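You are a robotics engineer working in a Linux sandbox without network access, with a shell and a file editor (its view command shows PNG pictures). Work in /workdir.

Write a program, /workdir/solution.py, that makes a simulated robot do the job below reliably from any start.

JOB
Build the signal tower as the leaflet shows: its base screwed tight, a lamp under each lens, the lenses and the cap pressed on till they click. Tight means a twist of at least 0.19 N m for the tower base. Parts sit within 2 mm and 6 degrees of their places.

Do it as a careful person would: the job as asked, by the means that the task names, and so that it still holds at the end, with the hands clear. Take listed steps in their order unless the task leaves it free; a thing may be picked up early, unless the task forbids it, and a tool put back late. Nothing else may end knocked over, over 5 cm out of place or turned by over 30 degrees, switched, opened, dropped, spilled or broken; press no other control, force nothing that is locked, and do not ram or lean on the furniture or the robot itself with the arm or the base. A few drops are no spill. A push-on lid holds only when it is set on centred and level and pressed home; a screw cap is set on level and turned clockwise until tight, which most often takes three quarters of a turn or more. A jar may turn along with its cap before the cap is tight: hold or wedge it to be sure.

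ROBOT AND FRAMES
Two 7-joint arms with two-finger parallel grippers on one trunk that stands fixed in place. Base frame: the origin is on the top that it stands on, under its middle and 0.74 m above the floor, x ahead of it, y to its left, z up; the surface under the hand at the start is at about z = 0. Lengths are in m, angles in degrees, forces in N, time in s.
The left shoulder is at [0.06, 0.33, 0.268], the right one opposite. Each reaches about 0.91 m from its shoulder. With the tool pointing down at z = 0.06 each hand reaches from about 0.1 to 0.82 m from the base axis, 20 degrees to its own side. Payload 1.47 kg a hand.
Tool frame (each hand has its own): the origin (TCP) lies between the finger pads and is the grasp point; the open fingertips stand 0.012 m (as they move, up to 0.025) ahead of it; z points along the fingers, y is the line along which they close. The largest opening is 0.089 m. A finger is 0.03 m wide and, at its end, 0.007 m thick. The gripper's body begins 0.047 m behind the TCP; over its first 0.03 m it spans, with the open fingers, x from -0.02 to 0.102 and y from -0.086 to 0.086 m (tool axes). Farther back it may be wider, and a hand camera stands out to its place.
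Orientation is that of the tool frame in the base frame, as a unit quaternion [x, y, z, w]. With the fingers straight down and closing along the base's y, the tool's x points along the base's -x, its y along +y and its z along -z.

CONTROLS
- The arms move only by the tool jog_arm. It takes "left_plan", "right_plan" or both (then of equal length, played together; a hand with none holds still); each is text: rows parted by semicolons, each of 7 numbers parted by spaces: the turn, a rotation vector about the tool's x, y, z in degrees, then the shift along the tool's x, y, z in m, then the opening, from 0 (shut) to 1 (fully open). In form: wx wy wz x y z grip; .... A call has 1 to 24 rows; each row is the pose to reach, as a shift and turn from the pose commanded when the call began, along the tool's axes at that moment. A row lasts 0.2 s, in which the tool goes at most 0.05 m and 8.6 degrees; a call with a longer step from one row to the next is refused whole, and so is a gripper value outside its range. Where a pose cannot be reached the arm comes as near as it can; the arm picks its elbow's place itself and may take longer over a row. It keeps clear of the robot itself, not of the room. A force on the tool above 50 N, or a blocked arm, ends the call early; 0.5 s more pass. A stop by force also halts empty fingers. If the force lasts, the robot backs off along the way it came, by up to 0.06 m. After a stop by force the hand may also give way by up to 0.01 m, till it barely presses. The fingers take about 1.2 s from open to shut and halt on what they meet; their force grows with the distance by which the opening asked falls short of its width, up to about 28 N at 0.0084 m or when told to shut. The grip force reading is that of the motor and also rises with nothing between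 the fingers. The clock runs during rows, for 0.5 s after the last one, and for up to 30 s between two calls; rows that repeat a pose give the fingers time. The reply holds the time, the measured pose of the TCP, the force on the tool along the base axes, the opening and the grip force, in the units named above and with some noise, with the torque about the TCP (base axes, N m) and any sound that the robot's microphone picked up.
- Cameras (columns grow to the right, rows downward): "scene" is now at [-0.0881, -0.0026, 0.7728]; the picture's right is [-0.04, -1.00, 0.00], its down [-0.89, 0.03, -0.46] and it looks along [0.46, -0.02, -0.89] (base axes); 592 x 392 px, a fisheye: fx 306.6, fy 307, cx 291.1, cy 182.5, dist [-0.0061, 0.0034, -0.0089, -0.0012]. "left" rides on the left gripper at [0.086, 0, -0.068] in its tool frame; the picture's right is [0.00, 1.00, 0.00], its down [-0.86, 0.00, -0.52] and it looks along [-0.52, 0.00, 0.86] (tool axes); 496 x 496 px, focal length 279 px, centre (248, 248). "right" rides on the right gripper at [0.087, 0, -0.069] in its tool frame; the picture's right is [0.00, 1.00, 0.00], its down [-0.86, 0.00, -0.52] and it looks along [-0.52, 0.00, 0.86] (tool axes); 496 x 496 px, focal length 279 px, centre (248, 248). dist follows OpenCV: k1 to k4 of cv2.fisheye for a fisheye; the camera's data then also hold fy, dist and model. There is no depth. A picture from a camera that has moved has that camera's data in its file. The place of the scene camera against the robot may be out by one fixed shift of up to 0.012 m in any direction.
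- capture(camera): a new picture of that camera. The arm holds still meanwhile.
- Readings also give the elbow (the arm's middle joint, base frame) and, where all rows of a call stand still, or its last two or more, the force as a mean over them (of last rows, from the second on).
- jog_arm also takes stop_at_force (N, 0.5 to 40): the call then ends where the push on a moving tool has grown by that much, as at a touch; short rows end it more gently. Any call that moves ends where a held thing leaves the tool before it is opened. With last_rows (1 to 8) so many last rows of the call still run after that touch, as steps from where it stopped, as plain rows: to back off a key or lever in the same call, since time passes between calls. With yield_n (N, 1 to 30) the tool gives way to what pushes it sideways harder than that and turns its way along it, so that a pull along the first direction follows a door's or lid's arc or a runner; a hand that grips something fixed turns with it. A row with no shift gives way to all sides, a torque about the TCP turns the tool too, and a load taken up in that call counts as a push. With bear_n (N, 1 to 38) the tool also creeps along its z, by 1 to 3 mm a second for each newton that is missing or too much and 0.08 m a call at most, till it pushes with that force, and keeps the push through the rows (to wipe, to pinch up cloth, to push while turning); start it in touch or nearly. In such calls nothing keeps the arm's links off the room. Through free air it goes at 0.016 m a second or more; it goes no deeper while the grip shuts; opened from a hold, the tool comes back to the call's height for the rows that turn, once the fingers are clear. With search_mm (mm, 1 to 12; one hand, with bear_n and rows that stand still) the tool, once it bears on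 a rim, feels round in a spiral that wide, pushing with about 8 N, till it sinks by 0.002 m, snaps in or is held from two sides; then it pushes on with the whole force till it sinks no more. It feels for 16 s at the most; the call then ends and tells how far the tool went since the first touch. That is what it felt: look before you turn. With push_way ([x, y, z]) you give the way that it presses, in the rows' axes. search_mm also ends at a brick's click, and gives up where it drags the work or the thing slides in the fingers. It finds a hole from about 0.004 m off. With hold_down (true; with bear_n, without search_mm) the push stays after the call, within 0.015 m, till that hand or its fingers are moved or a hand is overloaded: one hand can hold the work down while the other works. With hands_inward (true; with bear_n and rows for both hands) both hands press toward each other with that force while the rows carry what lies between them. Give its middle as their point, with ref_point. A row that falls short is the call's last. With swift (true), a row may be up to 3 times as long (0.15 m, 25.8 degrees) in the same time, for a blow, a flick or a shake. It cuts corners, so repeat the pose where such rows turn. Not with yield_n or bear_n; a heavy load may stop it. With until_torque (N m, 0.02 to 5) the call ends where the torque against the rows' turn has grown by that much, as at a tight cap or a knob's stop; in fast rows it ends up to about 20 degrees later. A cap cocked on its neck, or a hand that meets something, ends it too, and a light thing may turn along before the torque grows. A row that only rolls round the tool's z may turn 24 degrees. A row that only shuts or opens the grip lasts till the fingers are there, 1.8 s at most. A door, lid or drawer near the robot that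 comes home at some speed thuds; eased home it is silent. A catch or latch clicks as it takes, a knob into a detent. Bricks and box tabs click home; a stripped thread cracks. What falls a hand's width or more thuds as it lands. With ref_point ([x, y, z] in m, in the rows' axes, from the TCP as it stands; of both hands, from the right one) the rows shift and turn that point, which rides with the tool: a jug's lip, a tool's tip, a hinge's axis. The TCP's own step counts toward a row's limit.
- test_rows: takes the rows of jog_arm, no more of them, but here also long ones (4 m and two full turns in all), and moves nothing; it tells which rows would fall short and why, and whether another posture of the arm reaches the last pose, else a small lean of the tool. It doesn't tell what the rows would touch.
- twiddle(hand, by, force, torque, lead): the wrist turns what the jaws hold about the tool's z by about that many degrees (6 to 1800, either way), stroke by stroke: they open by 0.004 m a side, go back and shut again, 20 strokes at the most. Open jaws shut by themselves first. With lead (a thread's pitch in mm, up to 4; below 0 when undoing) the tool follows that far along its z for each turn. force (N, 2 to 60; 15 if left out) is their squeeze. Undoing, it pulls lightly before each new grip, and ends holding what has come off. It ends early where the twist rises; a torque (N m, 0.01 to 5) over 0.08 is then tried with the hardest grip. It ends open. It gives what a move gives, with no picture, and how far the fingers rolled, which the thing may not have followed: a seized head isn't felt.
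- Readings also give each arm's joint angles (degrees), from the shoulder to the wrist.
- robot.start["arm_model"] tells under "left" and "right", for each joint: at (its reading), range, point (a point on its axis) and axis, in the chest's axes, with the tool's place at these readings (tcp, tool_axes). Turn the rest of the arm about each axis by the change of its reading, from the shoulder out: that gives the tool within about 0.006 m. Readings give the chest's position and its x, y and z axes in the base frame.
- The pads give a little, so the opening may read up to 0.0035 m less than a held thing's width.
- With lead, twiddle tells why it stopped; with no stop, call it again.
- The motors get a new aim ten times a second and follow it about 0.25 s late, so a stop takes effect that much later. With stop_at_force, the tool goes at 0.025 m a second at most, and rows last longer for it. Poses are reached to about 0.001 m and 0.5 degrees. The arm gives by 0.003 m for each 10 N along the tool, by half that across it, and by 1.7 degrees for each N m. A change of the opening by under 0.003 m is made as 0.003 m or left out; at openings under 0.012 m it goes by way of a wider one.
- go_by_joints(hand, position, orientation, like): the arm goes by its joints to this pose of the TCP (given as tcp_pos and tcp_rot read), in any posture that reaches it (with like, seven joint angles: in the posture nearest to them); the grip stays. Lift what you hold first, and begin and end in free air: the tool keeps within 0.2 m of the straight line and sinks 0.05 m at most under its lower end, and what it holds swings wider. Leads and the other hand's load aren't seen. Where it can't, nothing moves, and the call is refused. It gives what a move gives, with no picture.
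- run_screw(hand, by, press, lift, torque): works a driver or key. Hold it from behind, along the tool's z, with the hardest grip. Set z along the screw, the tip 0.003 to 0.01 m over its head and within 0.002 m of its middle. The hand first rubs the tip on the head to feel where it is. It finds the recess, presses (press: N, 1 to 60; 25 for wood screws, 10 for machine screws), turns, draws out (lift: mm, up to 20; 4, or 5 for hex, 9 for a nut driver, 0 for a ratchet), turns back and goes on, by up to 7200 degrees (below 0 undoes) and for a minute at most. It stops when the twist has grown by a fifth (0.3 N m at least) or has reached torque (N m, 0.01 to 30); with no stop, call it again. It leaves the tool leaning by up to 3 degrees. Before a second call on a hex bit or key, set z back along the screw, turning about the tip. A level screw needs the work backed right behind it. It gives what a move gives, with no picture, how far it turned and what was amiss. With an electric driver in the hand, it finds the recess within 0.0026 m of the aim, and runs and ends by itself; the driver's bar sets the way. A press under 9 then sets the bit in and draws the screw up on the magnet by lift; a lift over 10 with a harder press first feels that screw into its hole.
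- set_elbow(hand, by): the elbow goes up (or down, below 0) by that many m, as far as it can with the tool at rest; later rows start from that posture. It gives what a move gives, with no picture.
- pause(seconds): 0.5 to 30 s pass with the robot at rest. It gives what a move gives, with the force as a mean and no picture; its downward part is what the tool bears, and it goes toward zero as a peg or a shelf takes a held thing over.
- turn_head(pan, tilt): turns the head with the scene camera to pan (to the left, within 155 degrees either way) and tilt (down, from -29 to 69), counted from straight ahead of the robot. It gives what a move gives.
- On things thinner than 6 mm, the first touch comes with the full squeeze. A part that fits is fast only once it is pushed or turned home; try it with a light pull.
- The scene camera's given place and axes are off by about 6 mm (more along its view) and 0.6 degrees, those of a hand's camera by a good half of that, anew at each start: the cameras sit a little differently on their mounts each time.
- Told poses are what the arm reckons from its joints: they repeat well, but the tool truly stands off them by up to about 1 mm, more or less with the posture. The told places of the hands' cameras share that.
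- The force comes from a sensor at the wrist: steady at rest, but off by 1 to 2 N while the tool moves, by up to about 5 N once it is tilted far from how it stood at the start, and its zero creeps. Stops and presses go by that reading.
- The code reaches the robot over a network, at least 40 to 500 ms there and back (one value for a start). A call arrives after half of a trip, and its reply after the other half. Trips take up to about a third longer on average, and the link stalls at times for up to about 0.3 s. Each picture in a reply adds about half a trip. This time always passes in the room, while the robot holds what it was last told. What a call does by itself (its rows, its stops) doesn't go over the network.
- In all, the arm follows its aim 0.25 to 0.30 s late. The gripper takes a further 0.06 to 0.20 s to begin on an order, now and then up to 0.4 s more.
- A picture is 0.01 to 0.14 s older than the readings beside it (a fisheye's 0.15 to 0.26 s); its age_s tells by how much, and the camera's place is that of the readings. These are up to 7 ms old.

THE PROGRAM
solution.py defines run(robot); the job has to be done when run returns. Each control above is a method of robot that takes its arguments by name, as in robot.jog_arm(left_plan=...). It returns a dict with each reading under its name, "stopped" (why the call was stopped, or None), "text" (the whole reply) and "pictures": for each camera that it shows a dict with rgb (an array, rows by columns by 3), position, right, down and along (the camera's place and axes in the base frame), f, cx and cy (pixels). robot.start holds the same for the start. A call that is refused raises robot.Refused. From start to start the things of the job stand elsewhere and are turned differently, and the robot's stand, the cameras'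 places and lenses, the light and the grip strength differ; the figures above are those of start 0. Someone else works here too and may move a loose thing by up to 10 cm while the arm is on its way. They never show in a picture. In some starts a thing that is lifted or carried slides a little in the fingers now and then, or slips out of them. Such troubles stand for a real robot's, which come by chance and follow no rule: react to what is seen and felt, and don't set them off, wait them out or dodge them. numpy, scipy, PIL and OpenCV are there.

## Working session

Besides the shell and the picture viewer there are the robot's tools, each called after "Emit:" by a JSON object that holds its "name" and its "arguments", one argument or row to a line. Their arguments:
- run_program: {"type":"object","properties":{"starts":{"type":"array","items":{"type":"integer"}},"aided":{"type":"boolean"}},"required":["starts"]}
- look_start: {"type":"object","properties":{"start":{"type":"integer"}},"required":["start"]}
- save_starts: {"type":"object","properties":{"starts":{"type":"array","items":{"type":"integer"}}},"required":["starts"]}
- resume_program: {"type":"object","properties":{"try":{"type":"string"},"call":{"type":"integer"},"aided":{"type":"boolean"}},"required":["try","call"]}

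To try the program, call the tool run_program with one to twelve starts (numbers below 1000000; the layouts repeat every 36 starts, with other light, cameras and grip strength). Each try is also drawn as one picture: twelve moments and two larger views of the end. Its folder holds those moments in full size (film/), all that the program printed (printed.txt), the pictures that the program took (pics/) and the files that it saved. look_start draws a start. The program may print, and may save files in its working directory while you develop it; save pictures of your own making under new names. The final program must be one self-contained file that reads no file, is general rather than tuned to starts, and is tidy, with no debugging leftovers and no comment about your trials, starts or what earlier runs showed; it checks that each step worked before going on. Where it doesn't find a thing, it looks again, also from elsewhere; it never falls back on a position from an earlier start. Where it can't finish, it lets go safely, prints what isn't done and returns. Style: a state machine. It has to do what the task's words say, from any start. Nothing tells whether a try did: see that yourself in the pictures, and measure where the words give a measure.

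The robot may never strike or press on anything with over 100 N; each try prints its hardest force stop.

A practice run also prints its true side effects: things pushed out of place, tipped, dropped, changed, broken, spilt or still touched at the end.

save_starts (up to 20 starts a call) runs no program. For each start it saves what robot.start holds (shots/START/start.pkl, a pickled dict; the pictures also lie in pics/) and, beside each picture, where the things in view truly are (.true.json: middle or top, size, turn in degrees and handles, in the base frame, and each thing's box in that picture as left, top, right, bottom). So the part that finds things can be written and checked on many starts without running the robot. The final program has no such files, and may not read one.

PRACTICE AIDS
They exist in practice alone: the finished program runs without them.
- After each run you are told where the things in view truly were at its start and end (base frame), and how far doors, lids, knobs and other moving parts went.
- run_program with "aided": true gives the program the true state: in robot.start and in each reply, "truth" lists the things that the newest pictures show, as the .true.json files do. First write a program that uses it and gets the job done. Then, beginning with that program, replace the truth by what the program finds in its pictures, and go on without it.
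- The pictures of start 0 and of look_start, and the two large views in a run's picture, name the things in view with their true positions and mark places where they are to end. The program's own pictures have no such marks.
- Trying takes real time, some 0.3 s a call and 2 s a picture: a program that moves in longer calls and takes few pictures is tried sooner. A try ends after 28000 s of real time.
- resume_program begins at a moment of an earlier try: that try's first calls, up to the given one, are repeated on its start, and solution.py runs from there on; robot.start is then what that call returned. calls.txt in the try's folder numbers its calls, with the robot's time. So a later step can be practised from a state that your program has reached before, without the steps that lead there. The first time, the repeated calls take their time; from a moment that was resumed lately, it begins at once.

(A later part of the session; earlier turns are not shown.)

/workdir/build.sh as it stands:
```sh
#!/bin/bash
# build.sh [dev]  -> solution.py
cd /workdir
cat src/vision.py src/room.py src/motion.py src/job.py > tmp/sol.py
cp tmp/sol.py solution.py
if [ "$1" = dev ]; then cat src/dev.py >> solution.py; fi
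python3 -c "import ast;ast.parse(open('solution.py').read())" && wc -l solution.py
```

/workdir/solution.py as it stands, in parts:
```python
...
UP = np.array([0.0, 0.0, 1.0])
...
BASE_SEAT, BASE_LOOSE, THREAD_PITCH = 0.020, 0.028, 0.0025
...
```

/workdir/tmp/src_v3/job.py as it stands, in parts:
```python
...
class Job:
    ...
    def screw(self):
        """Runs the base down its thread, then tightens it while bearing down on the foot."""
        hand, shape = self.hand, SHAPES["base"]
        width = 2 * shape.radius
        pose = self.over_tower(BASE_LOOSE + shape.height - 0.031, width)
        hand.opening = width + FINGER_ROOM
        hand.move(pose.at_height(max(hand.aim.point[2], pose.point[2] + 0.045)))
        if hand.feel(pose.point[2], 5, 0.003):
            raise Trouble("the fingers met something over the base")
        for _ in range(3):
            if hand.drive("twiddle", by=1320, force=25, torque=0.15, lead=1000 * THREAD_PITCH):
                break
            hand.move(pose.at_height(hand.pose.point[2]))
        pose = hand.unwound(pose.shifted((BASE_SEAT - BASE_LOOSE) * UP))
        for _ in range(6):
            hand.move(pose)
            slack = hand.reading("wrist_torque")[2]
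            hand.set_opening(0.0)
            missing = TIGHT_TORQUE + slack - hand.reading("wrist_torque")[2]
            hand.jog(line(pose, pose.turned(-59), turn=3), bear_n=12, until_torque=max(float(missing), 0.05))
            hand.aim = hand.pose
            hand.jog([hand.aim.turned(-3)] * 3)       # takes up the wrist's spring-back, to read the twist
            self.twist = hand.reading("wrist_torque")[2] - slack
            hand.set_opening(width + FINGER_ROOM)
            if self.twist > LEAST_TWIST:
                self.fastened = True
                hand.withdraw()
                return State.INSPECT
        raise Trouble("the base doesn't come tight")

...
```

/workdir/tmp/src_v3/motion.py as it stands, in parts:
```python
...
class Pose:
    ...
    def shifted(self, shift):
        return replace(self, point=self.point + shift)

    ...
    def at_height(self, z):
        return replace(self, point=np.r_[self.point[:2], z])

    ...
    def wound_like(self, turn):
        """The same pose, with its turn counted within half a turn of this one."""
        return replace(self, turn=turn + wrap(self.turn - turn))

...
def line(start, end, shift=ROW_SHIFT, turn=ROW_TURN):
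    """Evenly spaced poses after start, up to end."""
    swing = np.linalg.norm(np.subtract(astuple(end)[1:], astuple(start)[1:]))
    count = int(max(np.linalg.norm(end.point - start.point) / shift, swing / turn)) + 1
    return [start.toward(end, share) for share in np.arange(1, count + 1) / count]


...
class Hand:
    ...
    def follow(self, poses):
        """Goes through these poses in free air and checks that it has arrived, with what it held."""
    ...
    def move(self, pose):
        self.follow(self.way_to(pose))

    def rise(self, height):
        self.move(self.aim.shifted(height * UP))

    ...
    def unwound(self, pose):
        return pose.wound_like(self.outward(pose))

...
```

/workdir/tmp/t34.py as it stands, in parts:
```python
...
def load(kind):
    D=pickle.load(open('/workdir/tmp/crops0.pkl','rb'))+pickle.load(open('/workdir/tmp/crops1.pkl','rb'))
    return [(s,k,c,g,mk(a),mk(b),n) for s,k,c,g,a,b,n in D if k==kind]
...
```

```bash
cd /workdir && sed -n 1087,1200p solution.py; grep -n "def over_tower" -A22 solution.py; ls src
```

```text
    def feel(self, z, force=3.0, pace=0.0008):
        """Goes gently down to this height; tells whether it met something on the way."""
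        goal = self.aim.at_height(z)
        if not self.jog(self.way_to(goal, pace), stop_at_force=force):
            return False
        self.aim = goal.at_height(self.pose.point[2])
        return True

    def push(self, z, force):
        """Pushes down with this force, to this height at most, and eases off again.

        It goes step by step and gives way to the side, so a chamfer can guide it and the tower isn't levered.
        """
        start = self.aim.point
        for _ in range(40):
            felt = self.reading("ft_force") - self.free_force
            if felt[2] > force or self.pose.point[2] < z + 0.001 or apart(self.aim.point, start) > MOST_DRIFT:
                break
            if self.jog([self.aim.shifted(np.r_[SIDE_GIVE * felt[:2], -PUSH_STEP])] * 3):
                break
        self.ease()

    def ease(self):
        """Takes the load off the arm by commanding the place where the tool really is."""
        goal = replace(self.aim, point=self.pose.point)
        self.jog(self.way_to(goal, 0.002) + [goal] * 2)

    def set_opening(self, opening):
        self.opening = opening
        self.jog([self.aim])

    def load_width(self):
        return self.load.width([0, 1, 0])

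    def has_load(self):
        """Whether the fingers stand as wide as the part that they should hold."""
        return self.load is not None and -0.004 < self.gap - self.load_width() < 0.0012

    def points(self):
        """Points on the hand and on what it holds, in the tool's frame."""
        points = hand_points(self.gap)
        return points if self.load is None else np.vstack([points, self.load.outline()])

    def outward(self, pose):
        """The turn at which the wrist's last joint is in the middle of its range."""
        return azimuth(pose.wrist - self.shoulder)

    def unwound(self, pose):
        return pose.wound_like(self.outward(pose))

    def strain(self, pose):
        """A cost that grows as the pose nears the limits of the arm."""
        reach = np.linalg.norm(pose.wrist - self.shoulder)
        turn = abs(wrap(pose.turn - self.outward(pose)))
        straight_wrist = max(-pose.lean - 15, 0) * max(np.cos(np.radians(turn)) + 0.45, 0)
        from_trunk = np.linalg.norm(np.linspace(self.shoulder[:2], pose.wrist[:2], 12), axis=1).min()
        return ((turn / 70) ** 2 + 10 * max(turn - WIDEST_TURN, 0) + straight_wrist
                + 40 * max(-self.sign * pose.point[1], 0) + 1000 * max(TRUNK_ROOM - from_trunk, 0)
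                + 4000 * max(NEAREST_WRIST - reach, 0) + 4000 * max(reach - FARTHEST_WRIST, 0))

    def travel(self, goal, clearance):
        """Goes to the goal, up and over whatever stands in the way; it stays above what stands there."""
        points = self.points()
        goal = goal.shifted(np.clip(clearance.depth(goal.to_base(points), min(MARGINS)), 0, 0.2) * UP)
        start, goal = self.unwound(self.aim), self.unwound(goal)
        way = [start] + line(start, goal, ROW_SHIFT / 2, ROW_TURN / 2)
        needed = []
        for pose in way:
            clear = clearance.depth(pose.to_base(points), 0.016) + 0.015
            room = np.sqrt(max(NEAREST_WRIST ** 2 - apart(pose.wrist, self.shoulder) ** 2, 0))
            folded = room + SHOULDER_HEIGHT - pose.wrist[2] if room else 0
            needed.append(pose.point[2] + max(clear, folded, 0))
        needed = ndimage.maximum_filter1d(np.minimum(needed, 0.42), 3)
        heights = np.minimum(np.maximum.accumulate(needed), np.maximum.accumulate(needed[::-1])[::-1])
        corners = [pose.at_height(z) for pose, z in zip(way, heights)]
        corners = [start] + corners[:-1:2] + [corners[-1], goal]
        self.follow([pose for a, b in zip(corners, corners[1:]) for pose in line(a, b, 1.5 * ROW_SHIFT, 8.4)])

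    def park(self):
        """Goes to the parking place by its joints, which also brings the elbow up and out."""
        self.drive("go_by_joints", position=self.parking.point.tolist(), like=PARK_POSTURE,
                   orientation=Rotation.from_matrix(self.parking.axes).as_quat().tolist())

    def withdraw(self):
        """Rises above all that may stand on the table, and parks."""
        start = self.unwound(self.aim)
        lifted = start.shifted(0.04 * UP)
        high = replace(start, point=np.array([min(start.point[0], 0.38), start.point[1], 0.36]))
        self.jog(line(start, lifted) + line(lifted, high))
        self.park()


# ---------------------------------------------------------------------------- the job

SURVEY_PLACES = ((0.26, 0.38), (0.42, 0.34), (0.42, 0.13), (0.25, 0.12))
SEARCH_PLACES = SURVEY_PLACES + ((0.34, 0.0), (0.14, 0.15), (0.36, 0.52), (0.54, 0.44), (0.18, 0.54),
                                 (0.02, 0.16), (0.0, 0.52))
CALIBRATION_SIGHTS = ((0, 0.24, 0.02), (-75, 0.18, 0.04), (0, 0.17, 0.05), (75, 0.20, 0.02))    # turn, distance, ahead
SIGHT_DISTANCES = (0.13, 0.16, 0.20, 0.25, 0.30)
FINGER_ROOM, TIPPING_LEAN = 0.016, 30
TIGHT_TORQUE, LEAST_TWIST = 0.28, 0.25       # N m
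SEAT_FORCE, CLICK_FORCES, MEND_FORCE = 8.0, (22.0, 28.0, 34.0), 21.0
ATTEMPTS_A_PART = 20


class GivingUp(Exception):
    """A part has been tried often enough."""


class State(Enum):
    PREPARE = auto()
    SURVEY = auto()
    CALIBRATE = auto()
    CHOOSE = auto()
1445:    def over_tower(self, top, gap, change=0):
1446-        """An upright pose with the fingertips at this height on the tower's axis, turned by about change."""
1447-        point, turn = self.room.foot.centre + (top + tip_reach(gap)) * UP, self.hand.pose.turn + change
1448-        clearance, points = Clearance(self.room.heights(tower=False)), hand_points(gap)
1449-        return min((Pose(point, turn + more) for more in range(-180, 180, 15)), key=lambda pose:
1450-                   self.hand.strain(pose) + clearance.cost(pose.to_base(points)) + abs(pose.turn - turn) / 15)
1451-
1452-    def measure_tower(self):
1453-        """The parts that the tower's top stands for, and the last one as measured; no parts if it is unclear."""
1454-        stages = [LEAFLET[:count] for count in range(len(self.room.tower) + 1, 0, -1)]
1455-        top = self.room.on_tower(stages[0]).top
1456-        self.hand.opening = 0.075
1457-        for change in (0, 70, -140):
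1458-            pose, views = self.over_tower(top[2] + 0.045, FULL_GAP, change), []
1459-            for sight in (pose, sighting(pose, top, 0.13)):
1460-                self.travel(sight)
1461-                views.append(self.hand.look())
1462-            for stage in stages:
1463-                found = triangulate(*views, self.room.on_tower(stage), 0.015)
1464-                if found:
1465-                    return stage, found
1466-        return (), None
1467-
dev.py
job.py
motion.py
room.py
vision.py
```

```bash
cd /workdir; grep -n "WIDEST_TURN\|^ROW_\|PARK_POSTURE" solution.py | head; grep -h -o "took 0\.[0-9]* N m" runs/*/printed.txt | sort | uniq -c; grep -l "fell short" runs/*/printed.txt | xargs grep -H "fell short" | cut -c1-160
```

```text
910:NEAREST_WRIST, FARTHEST_WRIST, TRUNK_ROOM, WIDEST_TURN = 0.212, 0.60, 0.12, 130
911:ROW_SHIFT, ROW_TURN, ROWS_A_CALL = 0.03, 8.0, 24
915:PARK_POSTURE = [35, -40, -20, 135, -12, 80, 20]
1143:        return ((turn / 70) ** 2 + 10 * max(turn - WIDEST_TURN, 0) + straight_wrist
1167:        self.drive("go_by_joints", position=self.parking.point.tolist(), like=PARK_POSTURE,
      5 took 0.30 N m
      4 took 0.31 N m
     22 took 0.32 N m
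     14 took 0.33 N m
     24 took 0.34 N m
     19 took 0.35 N m
      2 took 0.36 N m
      1 took 0.37 N m
      1 took 0.38 N m
      1 took 0.54 N m
      1 took 0.57 N m
      1 took 0.87 N m
      1 took 0.98 N m
runs/015_start0/printed.txt:#168 PRESS 2: the right arm fell short
runs/015_start0/printed.txt:Not done: green, lamp, blue, lamp, orange, lamp, red, cap (the right arm fell short).
runs/025_start13/printed.txt:#43 APPROACH 0: the left arm fell short
runs/025_start8/printed.txt:#69 SCREW 0: the left arm fell short
runs/032_start22/printed.txt:    raise Trouble(f"the {self.side} arm fell short")
runs/032_start22/printed.txt:<run_path>.Trouble: the left arm fell short
runs/038_start5/printed.txt:#352 TURN_OVER 6: the left arm fell short
runs/038_start6/printed.txt:#254 APPROACH 4: the right arm fell short
runs/038_start6/printed.txt:#265 APPROACH 4: the right arm fell short
runs/038_start6/printed.txt:#277 APPROACH 4: the right arm fell short
runs/038_start6/printed.txt:#289 APPROACH 4: the right arm fell short
runs/038_start6/printed.txt:#301 APPROACH 4: the right arm fell short
runs/038_start6/printed.txt:#312 APPROACH 4: the right arm fell short
runs/038_start6/printed.txt:#323 APPROACH 4: the right arm fell short
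runs/038_start6/printed.txt:#335 APPROACH 4: the right arm fell short
runs/038_start6/printed.txt:#347 APPROACH 4: the right arm fell short
runs/038_start6/printed.txt:Not done: blue, lamp, orange, lamp, red, cap (the right arm fell short).
runs/038_start7/printed.txt:#641 APPROACH 7: the right arm fell short
runs/038_start7/printed.txt:#662 APPROACH 7: the right arm fell short
runs/038_start7/printed.txt:#673 APPROACH 7: the right arm fell short
runs/038_start7/printed.txt:#684 APPROACH 7: the right arm fell short
runs/038_start7/printed.txt:#696 APPROACH 7: the right arm fell short
runs/038_start7/printed.txt:#716 APPROACH 7: the right arm fell short
runs/038_start7/printed.txt:#737 APPROACH 7: the right arm fell short
runs/038_start7/printed.txt:Not done: lamp, red, cap (the right arm fell short).
runs/043_start0/printed.txt:#557 SET_DOWN 7: the left arm fell short
runs/045_start15/printed.txt:#121 GRIP 0: the left arm fell short
runs/045_start15/printed.txt:#360 APPROACH 2: the left arm fell short
runs/045_start15/printed.txt:#374 APPROACH 2: the left arm fell short
runs/045_start15/printed.txt:#388 APPROACH 2: the left arm fell short
runs/045_start15/printed.txt:#403 APPROACH 2: the left arm fell short
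runs/045_start15/printed.txt:#417 APPROACH 2: the left arm fell short
runs/045_start15/printed.txt:#431 APPROACH 2: the left arm fell short
runs/045_start15/printed.txt:#445 APPROACH 2: the left arm fell short
runs/045_start15/printed.txt:#459 APPROACH 2: the left arm fell short
runs/045_start15/printed.txt:#474 APPROACH 2: the left arm fell short
runs/045_start15/printed.txt:Not done: green, lamp, blue, lamp, orange, lamp, red, cap (the left arm fell short).
runs/066_start133/printed.txt:Trouble after 0 parts, in GRIP: the left arm fell short.
runs/072_start152/printed.txt:Trouble after 0 parts, in SCREW: the left arm fell short.
```

```bash
cd /workdir && python3 - <<'E'
import glob,re
# time of the move that follows each twiddle, and the number of calls till the fingers shut
for r in sorted(glob.glob('runs/0[5-7]*_start*')):
    try: L=[l.split() for l in open(r+'/calls.txt')]
    except: continue
    idx=[i for i,l in enumerate(L) if l[-1]=='twiddle']
    if not idx or len(L)<300: continue
    print(r[5:], ' | '.join(f"tw {float(L[i][1])-float(L[i-1][1]):.0f}s then "+",".join(f"{float(L[j][1])-float(L[j-1][1]):.1f}" for j in range(i+1,i+3)) for i in idx))
E
```

```text
052_start1000 tw 77s then 3.8,1.9
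052_start1007 tw 77s then 3.7,2.0
052_start1009 tw 69s then 4.8,13.8 | tw 14s then 1.8,2.2
052_start1019 tw 69s then 4.8,14.3 | tw 14s then 1.8,2.1
052_start1022 tw 76s then 4.1,2.1
052_start1026 tw 77s then 3.9,1.9
052_start1041 tw 79s then 3.9,2.0
052_start1046 tw 69s then 4.9,14.0 | tw 14s then 1.9,2.0
052_start1049 tw 77s then 4.1,2.2
052_start1050 tw 78s then 4.1,2.2
052_start1053 tw 77s then 3.6,1.9
052_start95 tw 78s then 3.8,2.1
055_start1022 tw 76s then 4.1,2.1
056_start1022 tw 76s then 4.1,2.1
057_start1022 tw 76s then 4.1,2.1
058_start108 tw 78s then 3.8,1.9
058_start111 tw 67s then 4.4,14.6 | tw 15s then 1.8,2.0
058_start112 tw 78s then 4.0,2.1
058_start115 tw 70s then 5.0,13.1 | tw 13s then 1.2,2.0
058_start116 tw 78s then 4.3,2.0
058_start118 tw 77s then 4.2,1.9
058_start120 tw 80s then 4.1,2.1
058_start121 tw 78s then 3.8,1.9
058_start123 tw 76s then 3.9,2.0
058_start124 tw 77s then 4.1,2.2
058_start125 tw 79s then 3.9,1.9
058_start127 tw 69s then 4.7,14.1 | tw 14s then 1.7,2.4
059_start121 tw 78s then 3.8,2.0
060_start121 tw 78s then 3.8,1.9
061_start2016 tw 77s then 3.6,2.0
061_start2017 tw 69s then 4.9,14.0 | tw 14s then 1.8,2.1
061_start2018 tw 70s then 4.9,14.0 | tw 14s then 1.8,2.2
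061_start2019 tw 68s then 4.7,14.9 | tw 15s then 2.1,2.3
061_start2020 tw 77s then 4.3,2.1
061_start2021 tw 77s then 3.9,2.1
061_start2022 tw 77s then 3.9,1.9
061_start2023 tw 69s then 5.5,13.8 | tw 14s then 2.1,2.2
061_start2024 tw 79s then 4.7,2.2
061_start2025 tw 69s then 5.2,13.0 | tw 13s then 1.7,1.9
061_start2026 tw 78s then 3.9,2.0
061_start2027 tw 70s then 4.7,14.0 | tw 14s then 1.7,2.1
062_start2028 tw 79s then 4.1,2.2
062_start2029 tw 79s then 3.8,2.0
062_start2030 tw 78s then 4.4,1.9
062_start2031 tw 77s then 3.9,2.1
062_start2032 tw 77s then 3.9,2.0
062_start2033 tw 77s then 3.8,1.9
062_start2034 tw 78s then 4.1,2.2
062_start2035 tw 68s then 5.0,15.4 | tw 15s then 2.3,2.3
062_start2036 tw 78s then 4.1,2.1
062_start2037 tw 78s then 3.8,2.0
062_start2038 tw 78s then 4.1,2.2
062_start2039 tw 78s then 3.9,2.0
063_start2040 tw 78s then 4.0,2.2
063_start2041 tw 77s then 3.8,2.0
063_start2042 tw 76s then 3.9,2.0
063_start2043 tw 77s then 4.1,2.3
063_start2044 tw 78s then 3.8,2.0
063_start2045 tw 79s then 3.9,2.0
063_start2046 tw 78s then 4.2,2.3
063_start2047 tw 79s then 4.1,2.5
063_start2048 tw 68s then 5.0,13.6 | tw 14s then 1.5,2.1
063_start2049 tw 78s then 3.8,2.0
063_start2050 tw 78s then 3.9,2.0
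063_start2051 tw 76s then 3.9,2.1
066_start128 tw 78s then 4.1,2.2
066_start129 tw 77s then 3.9,2.1
066_start130 tw 77s then 3.9,2.1
066_start131 tw 76s then 3.8,1.9
066_start132 tw 77s then 3.9,2.0
066_start133 tw 78s then 3.9,2.1
066_start134 tw 77s then 3.9,2.1
066_start135 tw 69s then 5.4,13.5 | tw 14s then 1.4,1.8
066_start136 tw 77s then 3.9,2.0
066_start137 tw 70s then 5.0,14.3 | tw 14s then 2.2,2.3
066_start138 tw 78s then 4.1,2.5
066_start139 tw 77s then 4.0,2.0
071_start140 tw 69s then 4.4,15.0 | tw 15s then 1.8,1.9
071_start141 tw 77s then 3.8,2.1
071_start142 tw 78s then 4.3,2.1
071_start143 tw 80s then 3.9,2.0
071_start144 tw 77s then 4.0,2.2
071_start145 tw 68s then 4.6,14.1 | tw 14s then 1.8,1.9
071_start146 tw 69s then 4.7,13.8 | tw 14s then 1.7,2.0
071_start147 tw 77s then 3.9,2.0
071_start148 tw 79s then 3.9,2.1
071_start149 tw 79s then 4.2,2.3
071_start150 tw 78s then 3.9,2.0
071_start151 tw 68s then 5.4,13.4 | tw 13s then 1.4,2.1
072_start152 tw 68s then 2.0,0.9 | tw 14s then 1.4,2.1
072_start153 tw 70s then 5.3,13.8 | tw 14s then 1.4,1.6
072_start154 tw 78s then 3.8,1.9
072_start155 tw 68s then 4.7,13.5 | tw 14s then 1.8,2.0
072_start156 tw 76s then 4.0,2.2
072_start157 tw 77s then 3.8,2.0
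072_start158 tw 77s then 3.8,1.9
072_start159 tw 79s then 3.9,2.0
072_start160 tw 78s then 3.9,2.1
072_start161 tw 77s then 3.9,2.2
072_start162 tw 78s then 4.2,2.3
072_start163 tw 76s then 4.2,2.3
073_start164 tw 69s then 5.0,13.4 | tw 13s then 1.6,2.2
073_start165 tw 79s then 4.0,2.1
073_start166 tw 77s then 4.0,2.3
073_start167 tw 77s then 4.0,2.1
073_start168 tw 76s then 3.9,2.1
073_start169 tw 78s then 4.5,2.3
073_start170 tw 78s then 3.8,2.0
073_start171 tw 70s then 5.7,14.2 | tw 14s then 1.7,2.3
073_start172 tw 78s then 3.9,2.0
073_start173 tw 77s then 3.8,2.0
073_start174 tw 78s then 4.0,2.1
073_start175 tw 79s then 4.1,2.4
```

```bash
cd /workdir && cat > tmp/t49.py <<'E'
import json,numpy as np
from PIL import Image, ImageDraw
r='runs/073_start171/pics/'
names=['143_right','218_right','220_right','222_right','224_right','226_right','233_left','240_right','242_right','251_right','253_right','257_right']
W=Image.new('RGB',(4*320,3*320))
for k,n in enumerate(names):
    c=json.load(open(r+n+'.json')); im=Image.open(r+n+'.png').convert('RGB'); d=ImageDraw.Draw(im)
    A=np.array([c['right'],c['down'],c['along']]); l=A@(np.array([0.252,-0.288,0.048])-np.array(c['position']))
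    u,v=l[:2]/l[2]*c['f']+248; d.ellipse((u-6,v-6,u+6,v+6),outline=(255,0,255),width=3); d.text((4,4),n,fill=(255,0,0))
    W.paste(im.resize((320,320),Image.LANCZOS),(k%4*320,k//4*320))
W.save('tmp/b.png')
E
python3 tmp/t49.py; sed -n 180,226p runs/073_start171/calls.txt | tr '\n' ';'; grep -n "    def grip" -A42 solution.py;  grep -n "    def approach" -A50 solution.py
```

```text
180 495.1 s jog_arm;181 496.6 s go_by_joints;182 500.5 s jog_arm;183 501.0 s capture;184 505.4 s jog_arm;185 505.8 s capture;186 511.0 s jog_arm;187 511.5 s capture;188 516.0 s jog_arm;189 516.5 s capture;190 522.4 s jog_arm;191 522.8 s capture;192 531.0 s jog_arm;193 532.5 s go_by_joints;194 538.8 s jog_arm;195 540.4 s jog_arm;196 541.9 s jog_arm;197 542.3 s capture;198 551.5 s jog_arm;199 553.0 s jog_arm;200 554.6 s jog_arm;201 555.9 s go_by_joints;202 559.7 s jog_arm;203 560.1 s capture;204 567.8 s jog_arm;205 568.2 s capture;206 570.6 s jog_arm;207 574.4 s jog_arm;208 576.0 s jog_arm;209 577.5 s jog_arm;210 580.9 s jog_arm;211 583.7 s go_by_joints;212 588.9 s jog_arm;213 589.4 s capture;214 592.1 s jog_arm;215 592.6 s capture;216 598.1 s jog_arm;217 598.6 s capture;218 603.9 s jog_arm;219 604.3 s capture;220 606.8 s jog_arm;221 610.6 s jog_arm;222 612.9 s jog_arm;223 614.5 s jog_arm;224 618.4 s jog_arm;225 618.8 s capture;226 622.2 s jog_arm;1574:    def grip(self):
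1575-        """Takes the part, and checks by the fingers' gap that it has it."""
1576-        hand, part, grasp = self.hand, self.plan.part, self.plan.grasp
1577-        hand.opening = self.plan.opening
1578-        hand.move(grasp.at_height(hand.aim.point[2]))
1579-        if hand.feel(grasp.point[2], 5, 0.003) and hand.pose.point[2] > grasp.point[2] + 0.004:
1580-            raise Trouble(f"the fingers met something over the {part.kind}")
1581-        hand.set_opening(0.0)
1582-        hand.load = hand.pose.holds(part)
1583-        hand.load.centre[1] = 0
1584-        self.room.forget(part)
1585-        if not hand.has_load():
1586-            raise Trouble(f"the fingers missed the {part.kind}, or caught something with it")
1587-        hand.rise(0.02)
1588-        self.fastened, self.clicks = False, self.heard("snap")
1589-        return State.CARRY if self.plan.set_down_lean is None else State.SET_DOWN
1590-
1591-    def set_down(self):
1592-        """Sets the held part on a free place, where it can be taken well again."""
1593-        hand, load = self.hand, self.hand.load
1594-        heights = self.room.heights()
1595-        clearance = Clearance(heights)
1596-        taken = (heights > 0) | (self.room.sorts != WOOD)
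1597-        space = cv2.distanceTransform(np.uint8(~taken), cv2.DIST_L2, 3) * CELL
1598-        here = hand.unwound(hand.pose)
1599-        plans = []
1600-        for place in self.room.places[::12, ::12].reshape(-1, 3):
1601-            room = lookup(space, place) - load.shape.radius
1602-            if room < 0.015 or not 0.24 < apart(place, hand.shoulder) < 0.55 or place[0] < 0.18:
1603-                continue
1604-            for turn in range(-180, 180, 20):
1605-                pose = Pose(place, turn, self.plan.set_down_lean)
1606-                pose = pose.with_point(load.centre, place + (pose.carries(load).half_height + 0.001) * UP)
1607-                part = pose.carries(load)
1608-                poses = [pose] + [grasp_pose(part, azimuth(part.axis), TIPPING_LEAN, 0)] * bool(part.lying)
1609-                plans.append((sum(map(hand.strain, poses)) + 20 * apart(place, here.point) + 200 * max(0.05 - room, 0)
1610-                              + abs(hand.unwound(pose).turn - here.turn) / 60, poses))
1611-        points = hand_points(hand.gap, hand.gap + FINGER_ROOM)
1612-        plans = sorted(plans, key=lambda plan: plan[0])[:1000]
1613-        pose = min(plans, key=lambda plan: plan[0] + sum(clearance.cost(p.to_base(points)) for p in plan[1]))[1][0]
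1614-        hand.travel(pose.shifted(0.018 * UP), clearance)
1615-        hand.feel(pose.point[2] - 0.012, pace=0.0015)
1616-        part = hand.pose.carries(load)
1535:    def approach(self):
1536-        """Looks at the part from above and again from just over it, with the fingers ready."""
1537-        room, hand, expected = self.room, self.plan.hand, self.plan.part
1538-        self.search_places[self.wanted] = places_round(expected.centre)
1539-        self.use(hand)
1540-        hand.opening = self.plan.opening
1541-        self.travel(self.plan.sight)
1542-        above = hand.look()
1543-        room.forget(expected)
1544-        part = next((part for part in room.note(above)
1545-                     if part.family == expected.family and apart(part.centre, expected.centre) < 0.02), None)
1546-        if not part:
1547-            return State.CHOOSE
1548-        plan = self.plan = self.plan_grasp(part)
1549-        if plan.hand is not hand:
1550-            return State.CHOOSE
1551-        hand.opening = plan.opening
1552-        lowest = plan.grasp.to_base(hand_points(plan.opening))[:, 2].min()
1553-        hand.travel(plan.grasp.shifted((part.top[2] + 0.012 - lowest) * UP), Clearance(room.heights(without=part)))
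1554-        if not part.upright:
1555-            return State.GRIP
1556-        close = hand.look()
1557-        found = triangulate(above, close, part, 0.012)
1558-        if not found:
1559-            self.failed_plans.append(plan)
1560-            self.trouble = f"the {part.kind} couldn't be measured"
1561-            return State.CHOOSE
1562-        part.centre = found.centre
1563-        if part.family == "socket":
1564-            part.identify(see_wall(close, part))
1565-        if part.kind != self.wanted:
1566-            return State.CHOOSE
1567-        plan.grasp = grasp_pose(part, plan.grasp.turn, plan.grasp.lean, part.at(0)[2])
1568-        propped = (part.at(0)[2] > room.ground(part.centre) + 0.0035
1569-                   or (part.family == "socket" and found.quality < 0.8))
1570-        if propped and (self.free_place is None or apart(part.centre, self.free_place) > 0.02):
1571-            plan.set_down_lean = plan.grasp.lean
1572-        return State.GRIP
1573-
1574-    def grip(self):
1575-        """Takes the part, and checks by the fingers' gap that it has it."""
1576-        hand, part, grasp = self.hand, self.plan.part, self.plan.grasp
1577-        hand.opening = self.plan.opening
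1578-        hand.move(grasp.at_height(hand.aim.point[2]))
1579-        if hand.feel(grasp.point[2], 5, 0.003) and hand.pose.point[2] > grasp.point[2] + 0.004:
1580-            raise Trouble(f"the fingers met something over the {part.kind}")
1581-        hand.set_opening(0.0)
1582-        hand.load = hand.pose.holds(part)
1583-        hand.load.centre[1] = 0
1584-        self.room.forget(part)
1585-        if not hand.has_load():
```

View /workdir/tmp/b.png

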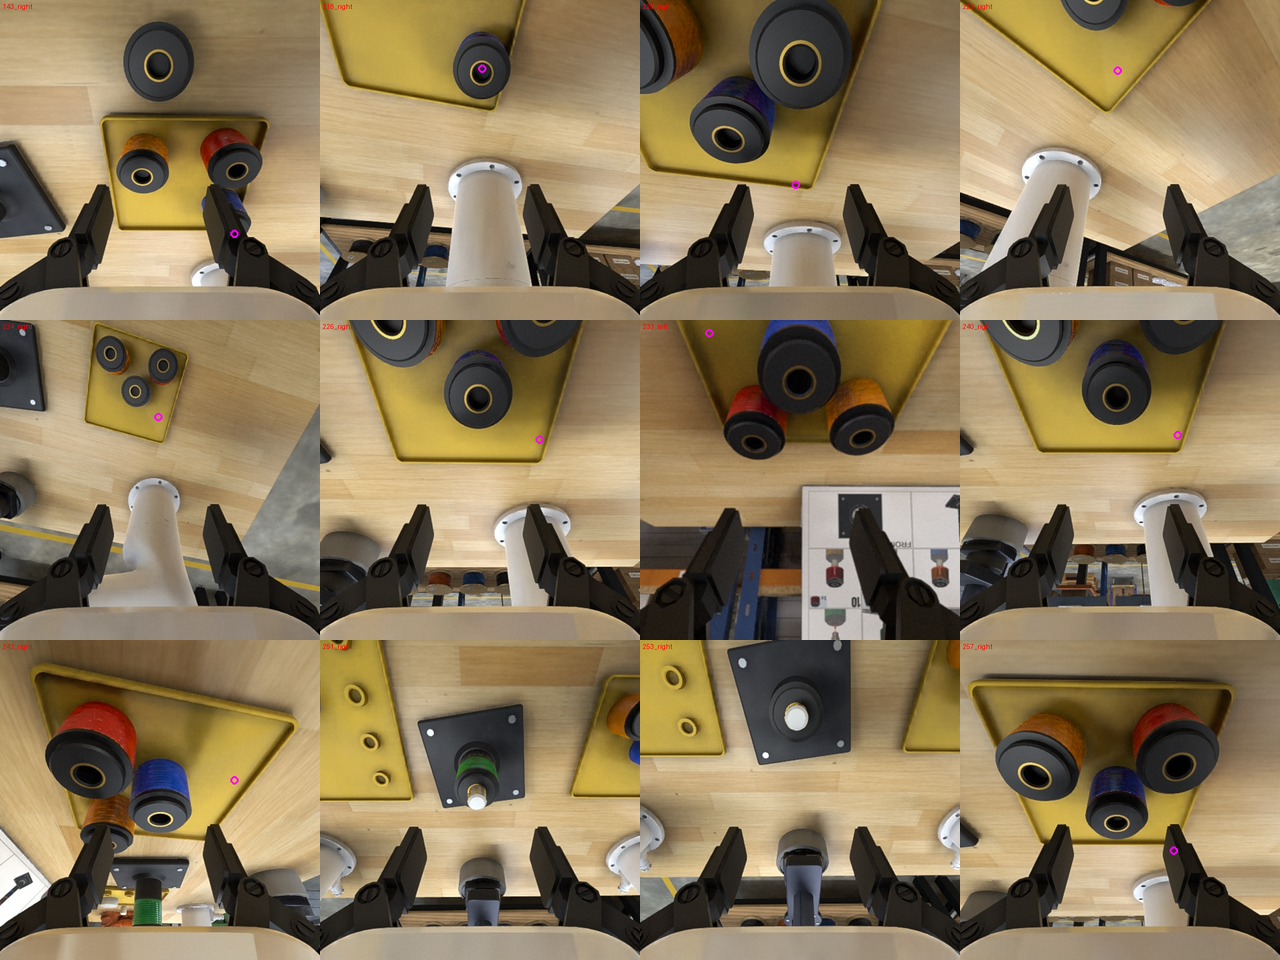

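```bash
cd /workdir && python3 - <<'E'
def sub(path, old, new):
    s=open(path).read(); assert s.count(old)==1,(path,old,s.count(old)); open(path,'w').write(s.replace(old,new))
sub('src/motion.py','''    def rise(self, height):
''','''    def turn_back(self, pose):
        """Goes back to the pose at which a stroke of the wrist began, the way that it came."""
        self.follow(line(self.aim.wound_like(pose.turn), pose))

    def rise(self, height):
''')
sub('src/job.py','''            hand.move(pose.at_height(hand.pose.point[2]))
        pose = hand.unwound(pose.shifted((BASE_SEAT - BASE_LOOSE) * UP))
        for _ in range(6):
            hand.move(pose)
''','''            hand.turn_back(pose.at_height(hand.pose.point[2]))
        pose = pose.shifted((BASE_SEAT - BASE_LOOSE) * UP)
        for _ in range(6):
            hand.turn_back(pose)
''')
E
./build.sh && diff tmp/final_v3.py solution.py; python3 tmp/lint.py; python3 -c "import ast;ast.parse(open('solution.py').read())" && cp solution.py tmp/final_v4.py && rm -rf tmp/src_v4 && cp -r src tmp/src_v4
```

```text
1840 solution.py
1083a1084,1087
>     def turn_back(self, pose):
>         """Goes back to the pose at which a stroke of the wrist began, the way that it came."""
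>         self.follow(line(self.aim.wound_like(pose.turn), pose))
> 
1706,1707c1710,1711
<             hand.move(pose.at_height(hand.pose.point[2]))
<         pose = hand.unwound(pose.shifted((BASE_SEAT - BASE_LOOSE) * UP))
---
>             hand.turn_back(pose.at_height(hand.pose.point[2]))
>         pose = pose.shifted((BASE_SEAT - BASE_LOOSE) * UP)
1709c1713
<             hand.move(pose)
---
>             hand.turn_back(pose)
once: ['NOTHING', 'approach', 'carry', 'choose', 'finish', 'inspect', 'mend', 'prepare', 'press', 'recover', 'screw', 'search', 'set_down', 'survey']
long: []
no doc: ['State', '__init__', '__init__', '__init__', '__init__']
undefined: set()
1841
```

```bash
cd /workdir && cat > solution.py <<'E'
import numpy as np
from scipy.spatial.transform import Rotation
def run(robot):
    def show(name, r):
        t = Rotation.from_quat(r["left_tcp_rot"]).as_euler("ZYX", degrees=True)[0]
        print(name, "turn %.0f" % t, "joints", r["left_joint angles"], "elbow", r["left_elbow"], r.get("stopped"), [l for l in r["text"].split("\n") if "roll" in l or "stroke" in l or "reach" in l])
        return r
    def to(r, j7):
        for _ in range(3):
            d = r["left_joint angles"][6] - j7
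            if abs(d) < 3: break
            n = min(int(abs(d) / 8) + 1, 22); d = np.clip(d, -8 * n, 8 * n)
            r = robot.jog_arm(left_plan=";".join(f"0 0 {d*min(k,n)/n:.2f} 0 0 0 0.8" for k in range(1, n + 3)))
        return show("at", r)
    r = show("start", robot.start)
    for j7 in (-125, -80, 125):
        r = to(r, j7)
        r = show("twiddled", robot.twiddle(hand="left", by=300, force=25, torque=0.15, lead=2.5))
E
```

```text
(no output)
```

Emit:
{"name": "resume_program", "arguments": {
  "try": "073_start164",
  "call": 70
}}

```text
start 164: the program ran to its end; ended at 245 s after 6 calls; force stops 0; side effects: none; picture: runs/080_start164/film.png
truly, at the start (base frame, m): weighted tower foot middle [0.278, 0.005, 0.017], turned -82.0 degrees; plug-in lamp middle [0.312, 0.199, 0.02], turned 79.0 degrees; plug-in lamp middle [0.35, 0.309, 0.016], turned -96.0 degrees; plug-in lamp middle [0.415, 0.295, 0.016], turned -109.0 degrees; tower base middle [0.253, 0.229, 0.024], turned 90.0 degrees; green lens middle [0.416, -0.215, 0.022], turned -151.0 degrees; blue lens middle [0.25, -0.179, 0.026], turned 90.0 degrees; orange lens middle [0.332, -0.179, 0.026], turned 90.0 degrees; red lens middle [0.296, -0.274, 0.026], turned 13.0 degrees; tower cap middle [0.405, 0.219, 0.014], turned 103.0 degrees; signal tower leaflet middle [0.561, -0.01, 0.133], turned -90.0 degrees; lamp tray middle [0.309, 0.193, 0.007], turned -90.0 degrees; box of terminals middle [0.748, -0.169, 0.215], turned -90.0 degrees; box of crimp lugs middle [0.738, -0.015, 0.2], turned -91.0 degrees; lens tray middle [0.291, -0.22, 0.006], turned -90.0 degrees; box of wood screws middle [0.733, 0.126, 0.17], turned -91.0 degrees
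truly, at the end (base frame, m): weighted tower foot middle [0.278, 0.005, 0.017], turned -82.0 degrees; plug-in lamp middle [0.312, 0.199, 0.02], turned 79.0 degrees; plug-in lamp middle [0.35, 0.309, 0.016], turned -96.0 degrees; plug-in lamp middle [0.415, 0.295, 0.016], turned -109.0 degrees; tower base middle [0.278, 0.005, 0.041], turned -120.0 degrees; green lens middle [0.416, -0.215, 0.022], turned -151.0 degrees; blue lens middle [0.25, -0.179, 0.026], turned 90.0 degrees; orange lens middle [0.332, -0.179, 0.026], turned 90.0 degrees; red lens middle [0.296, -0.274, 0.026], turned 13.0 degrees; tower cap middle [0.405, 0.219, 0.014], turned 103.0 degrees; lamp tray middle [0.309, 0.193, 0.007], turned -90.0 degrees; lens tray middle [0.291, -0.22, 0.006], turned -90.0 degrees; signal tower leaflet middle [0.561, -0.01, 0.133], turned -90.0 degrees
start turn -60 joints [68.2, 3.5, -12.0, 144.8, 1.3, 31.7, -5.0] elbow [0.0961, 0.2698, 0.5571] None []
at turn -180 joints [59.7, 3.2, -3.7, 145.0, 0.3, 31.6, -124.2] elbow [0.098, 0.2719, 0.558] None []
twiddled turn -120 joints [47.4, 3.4, 8.6, 145.3, -1.3, 31.0, -63.1] elbow [0.1009, 0.274, 0.5569] None ['fingers rolled: 300.0', 'strokes: 3']
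at turn -137 joints [46.4, 3.2, 9.6, 145.5, -1.1, 31.0, -80.2] elbow [0.1007, 0.2749, 0.5579] None []
twiddled turn -77 joints [40.4, 3.4, 15.6, 146.0, -2.0, 29.6, -19.2] elbow [0.1021, 0.275, 0.558] None ['fingers rolled: 300.0', 'strokes: 3']
at turn 67 joints [45.3, 3.4, 10.9, 145.9, -1.5, 29.8, 124.7] elbow [0.1009, 0.2739, 0.557] None []
twiddled turn -53 joints [36.8, 3.8, 19.0, 146.1, -1.8, 29.4, 4.5] elbow [0.1048, 0.275, 0.5568] None ['fingers rolled: 300.0', 'strokes: 3']
```

```bash
cd /workdir && ./build.sh && cmp solution.py tmp/final_v4.py && echo restored
```

```text
1840 solution.py
restored
```

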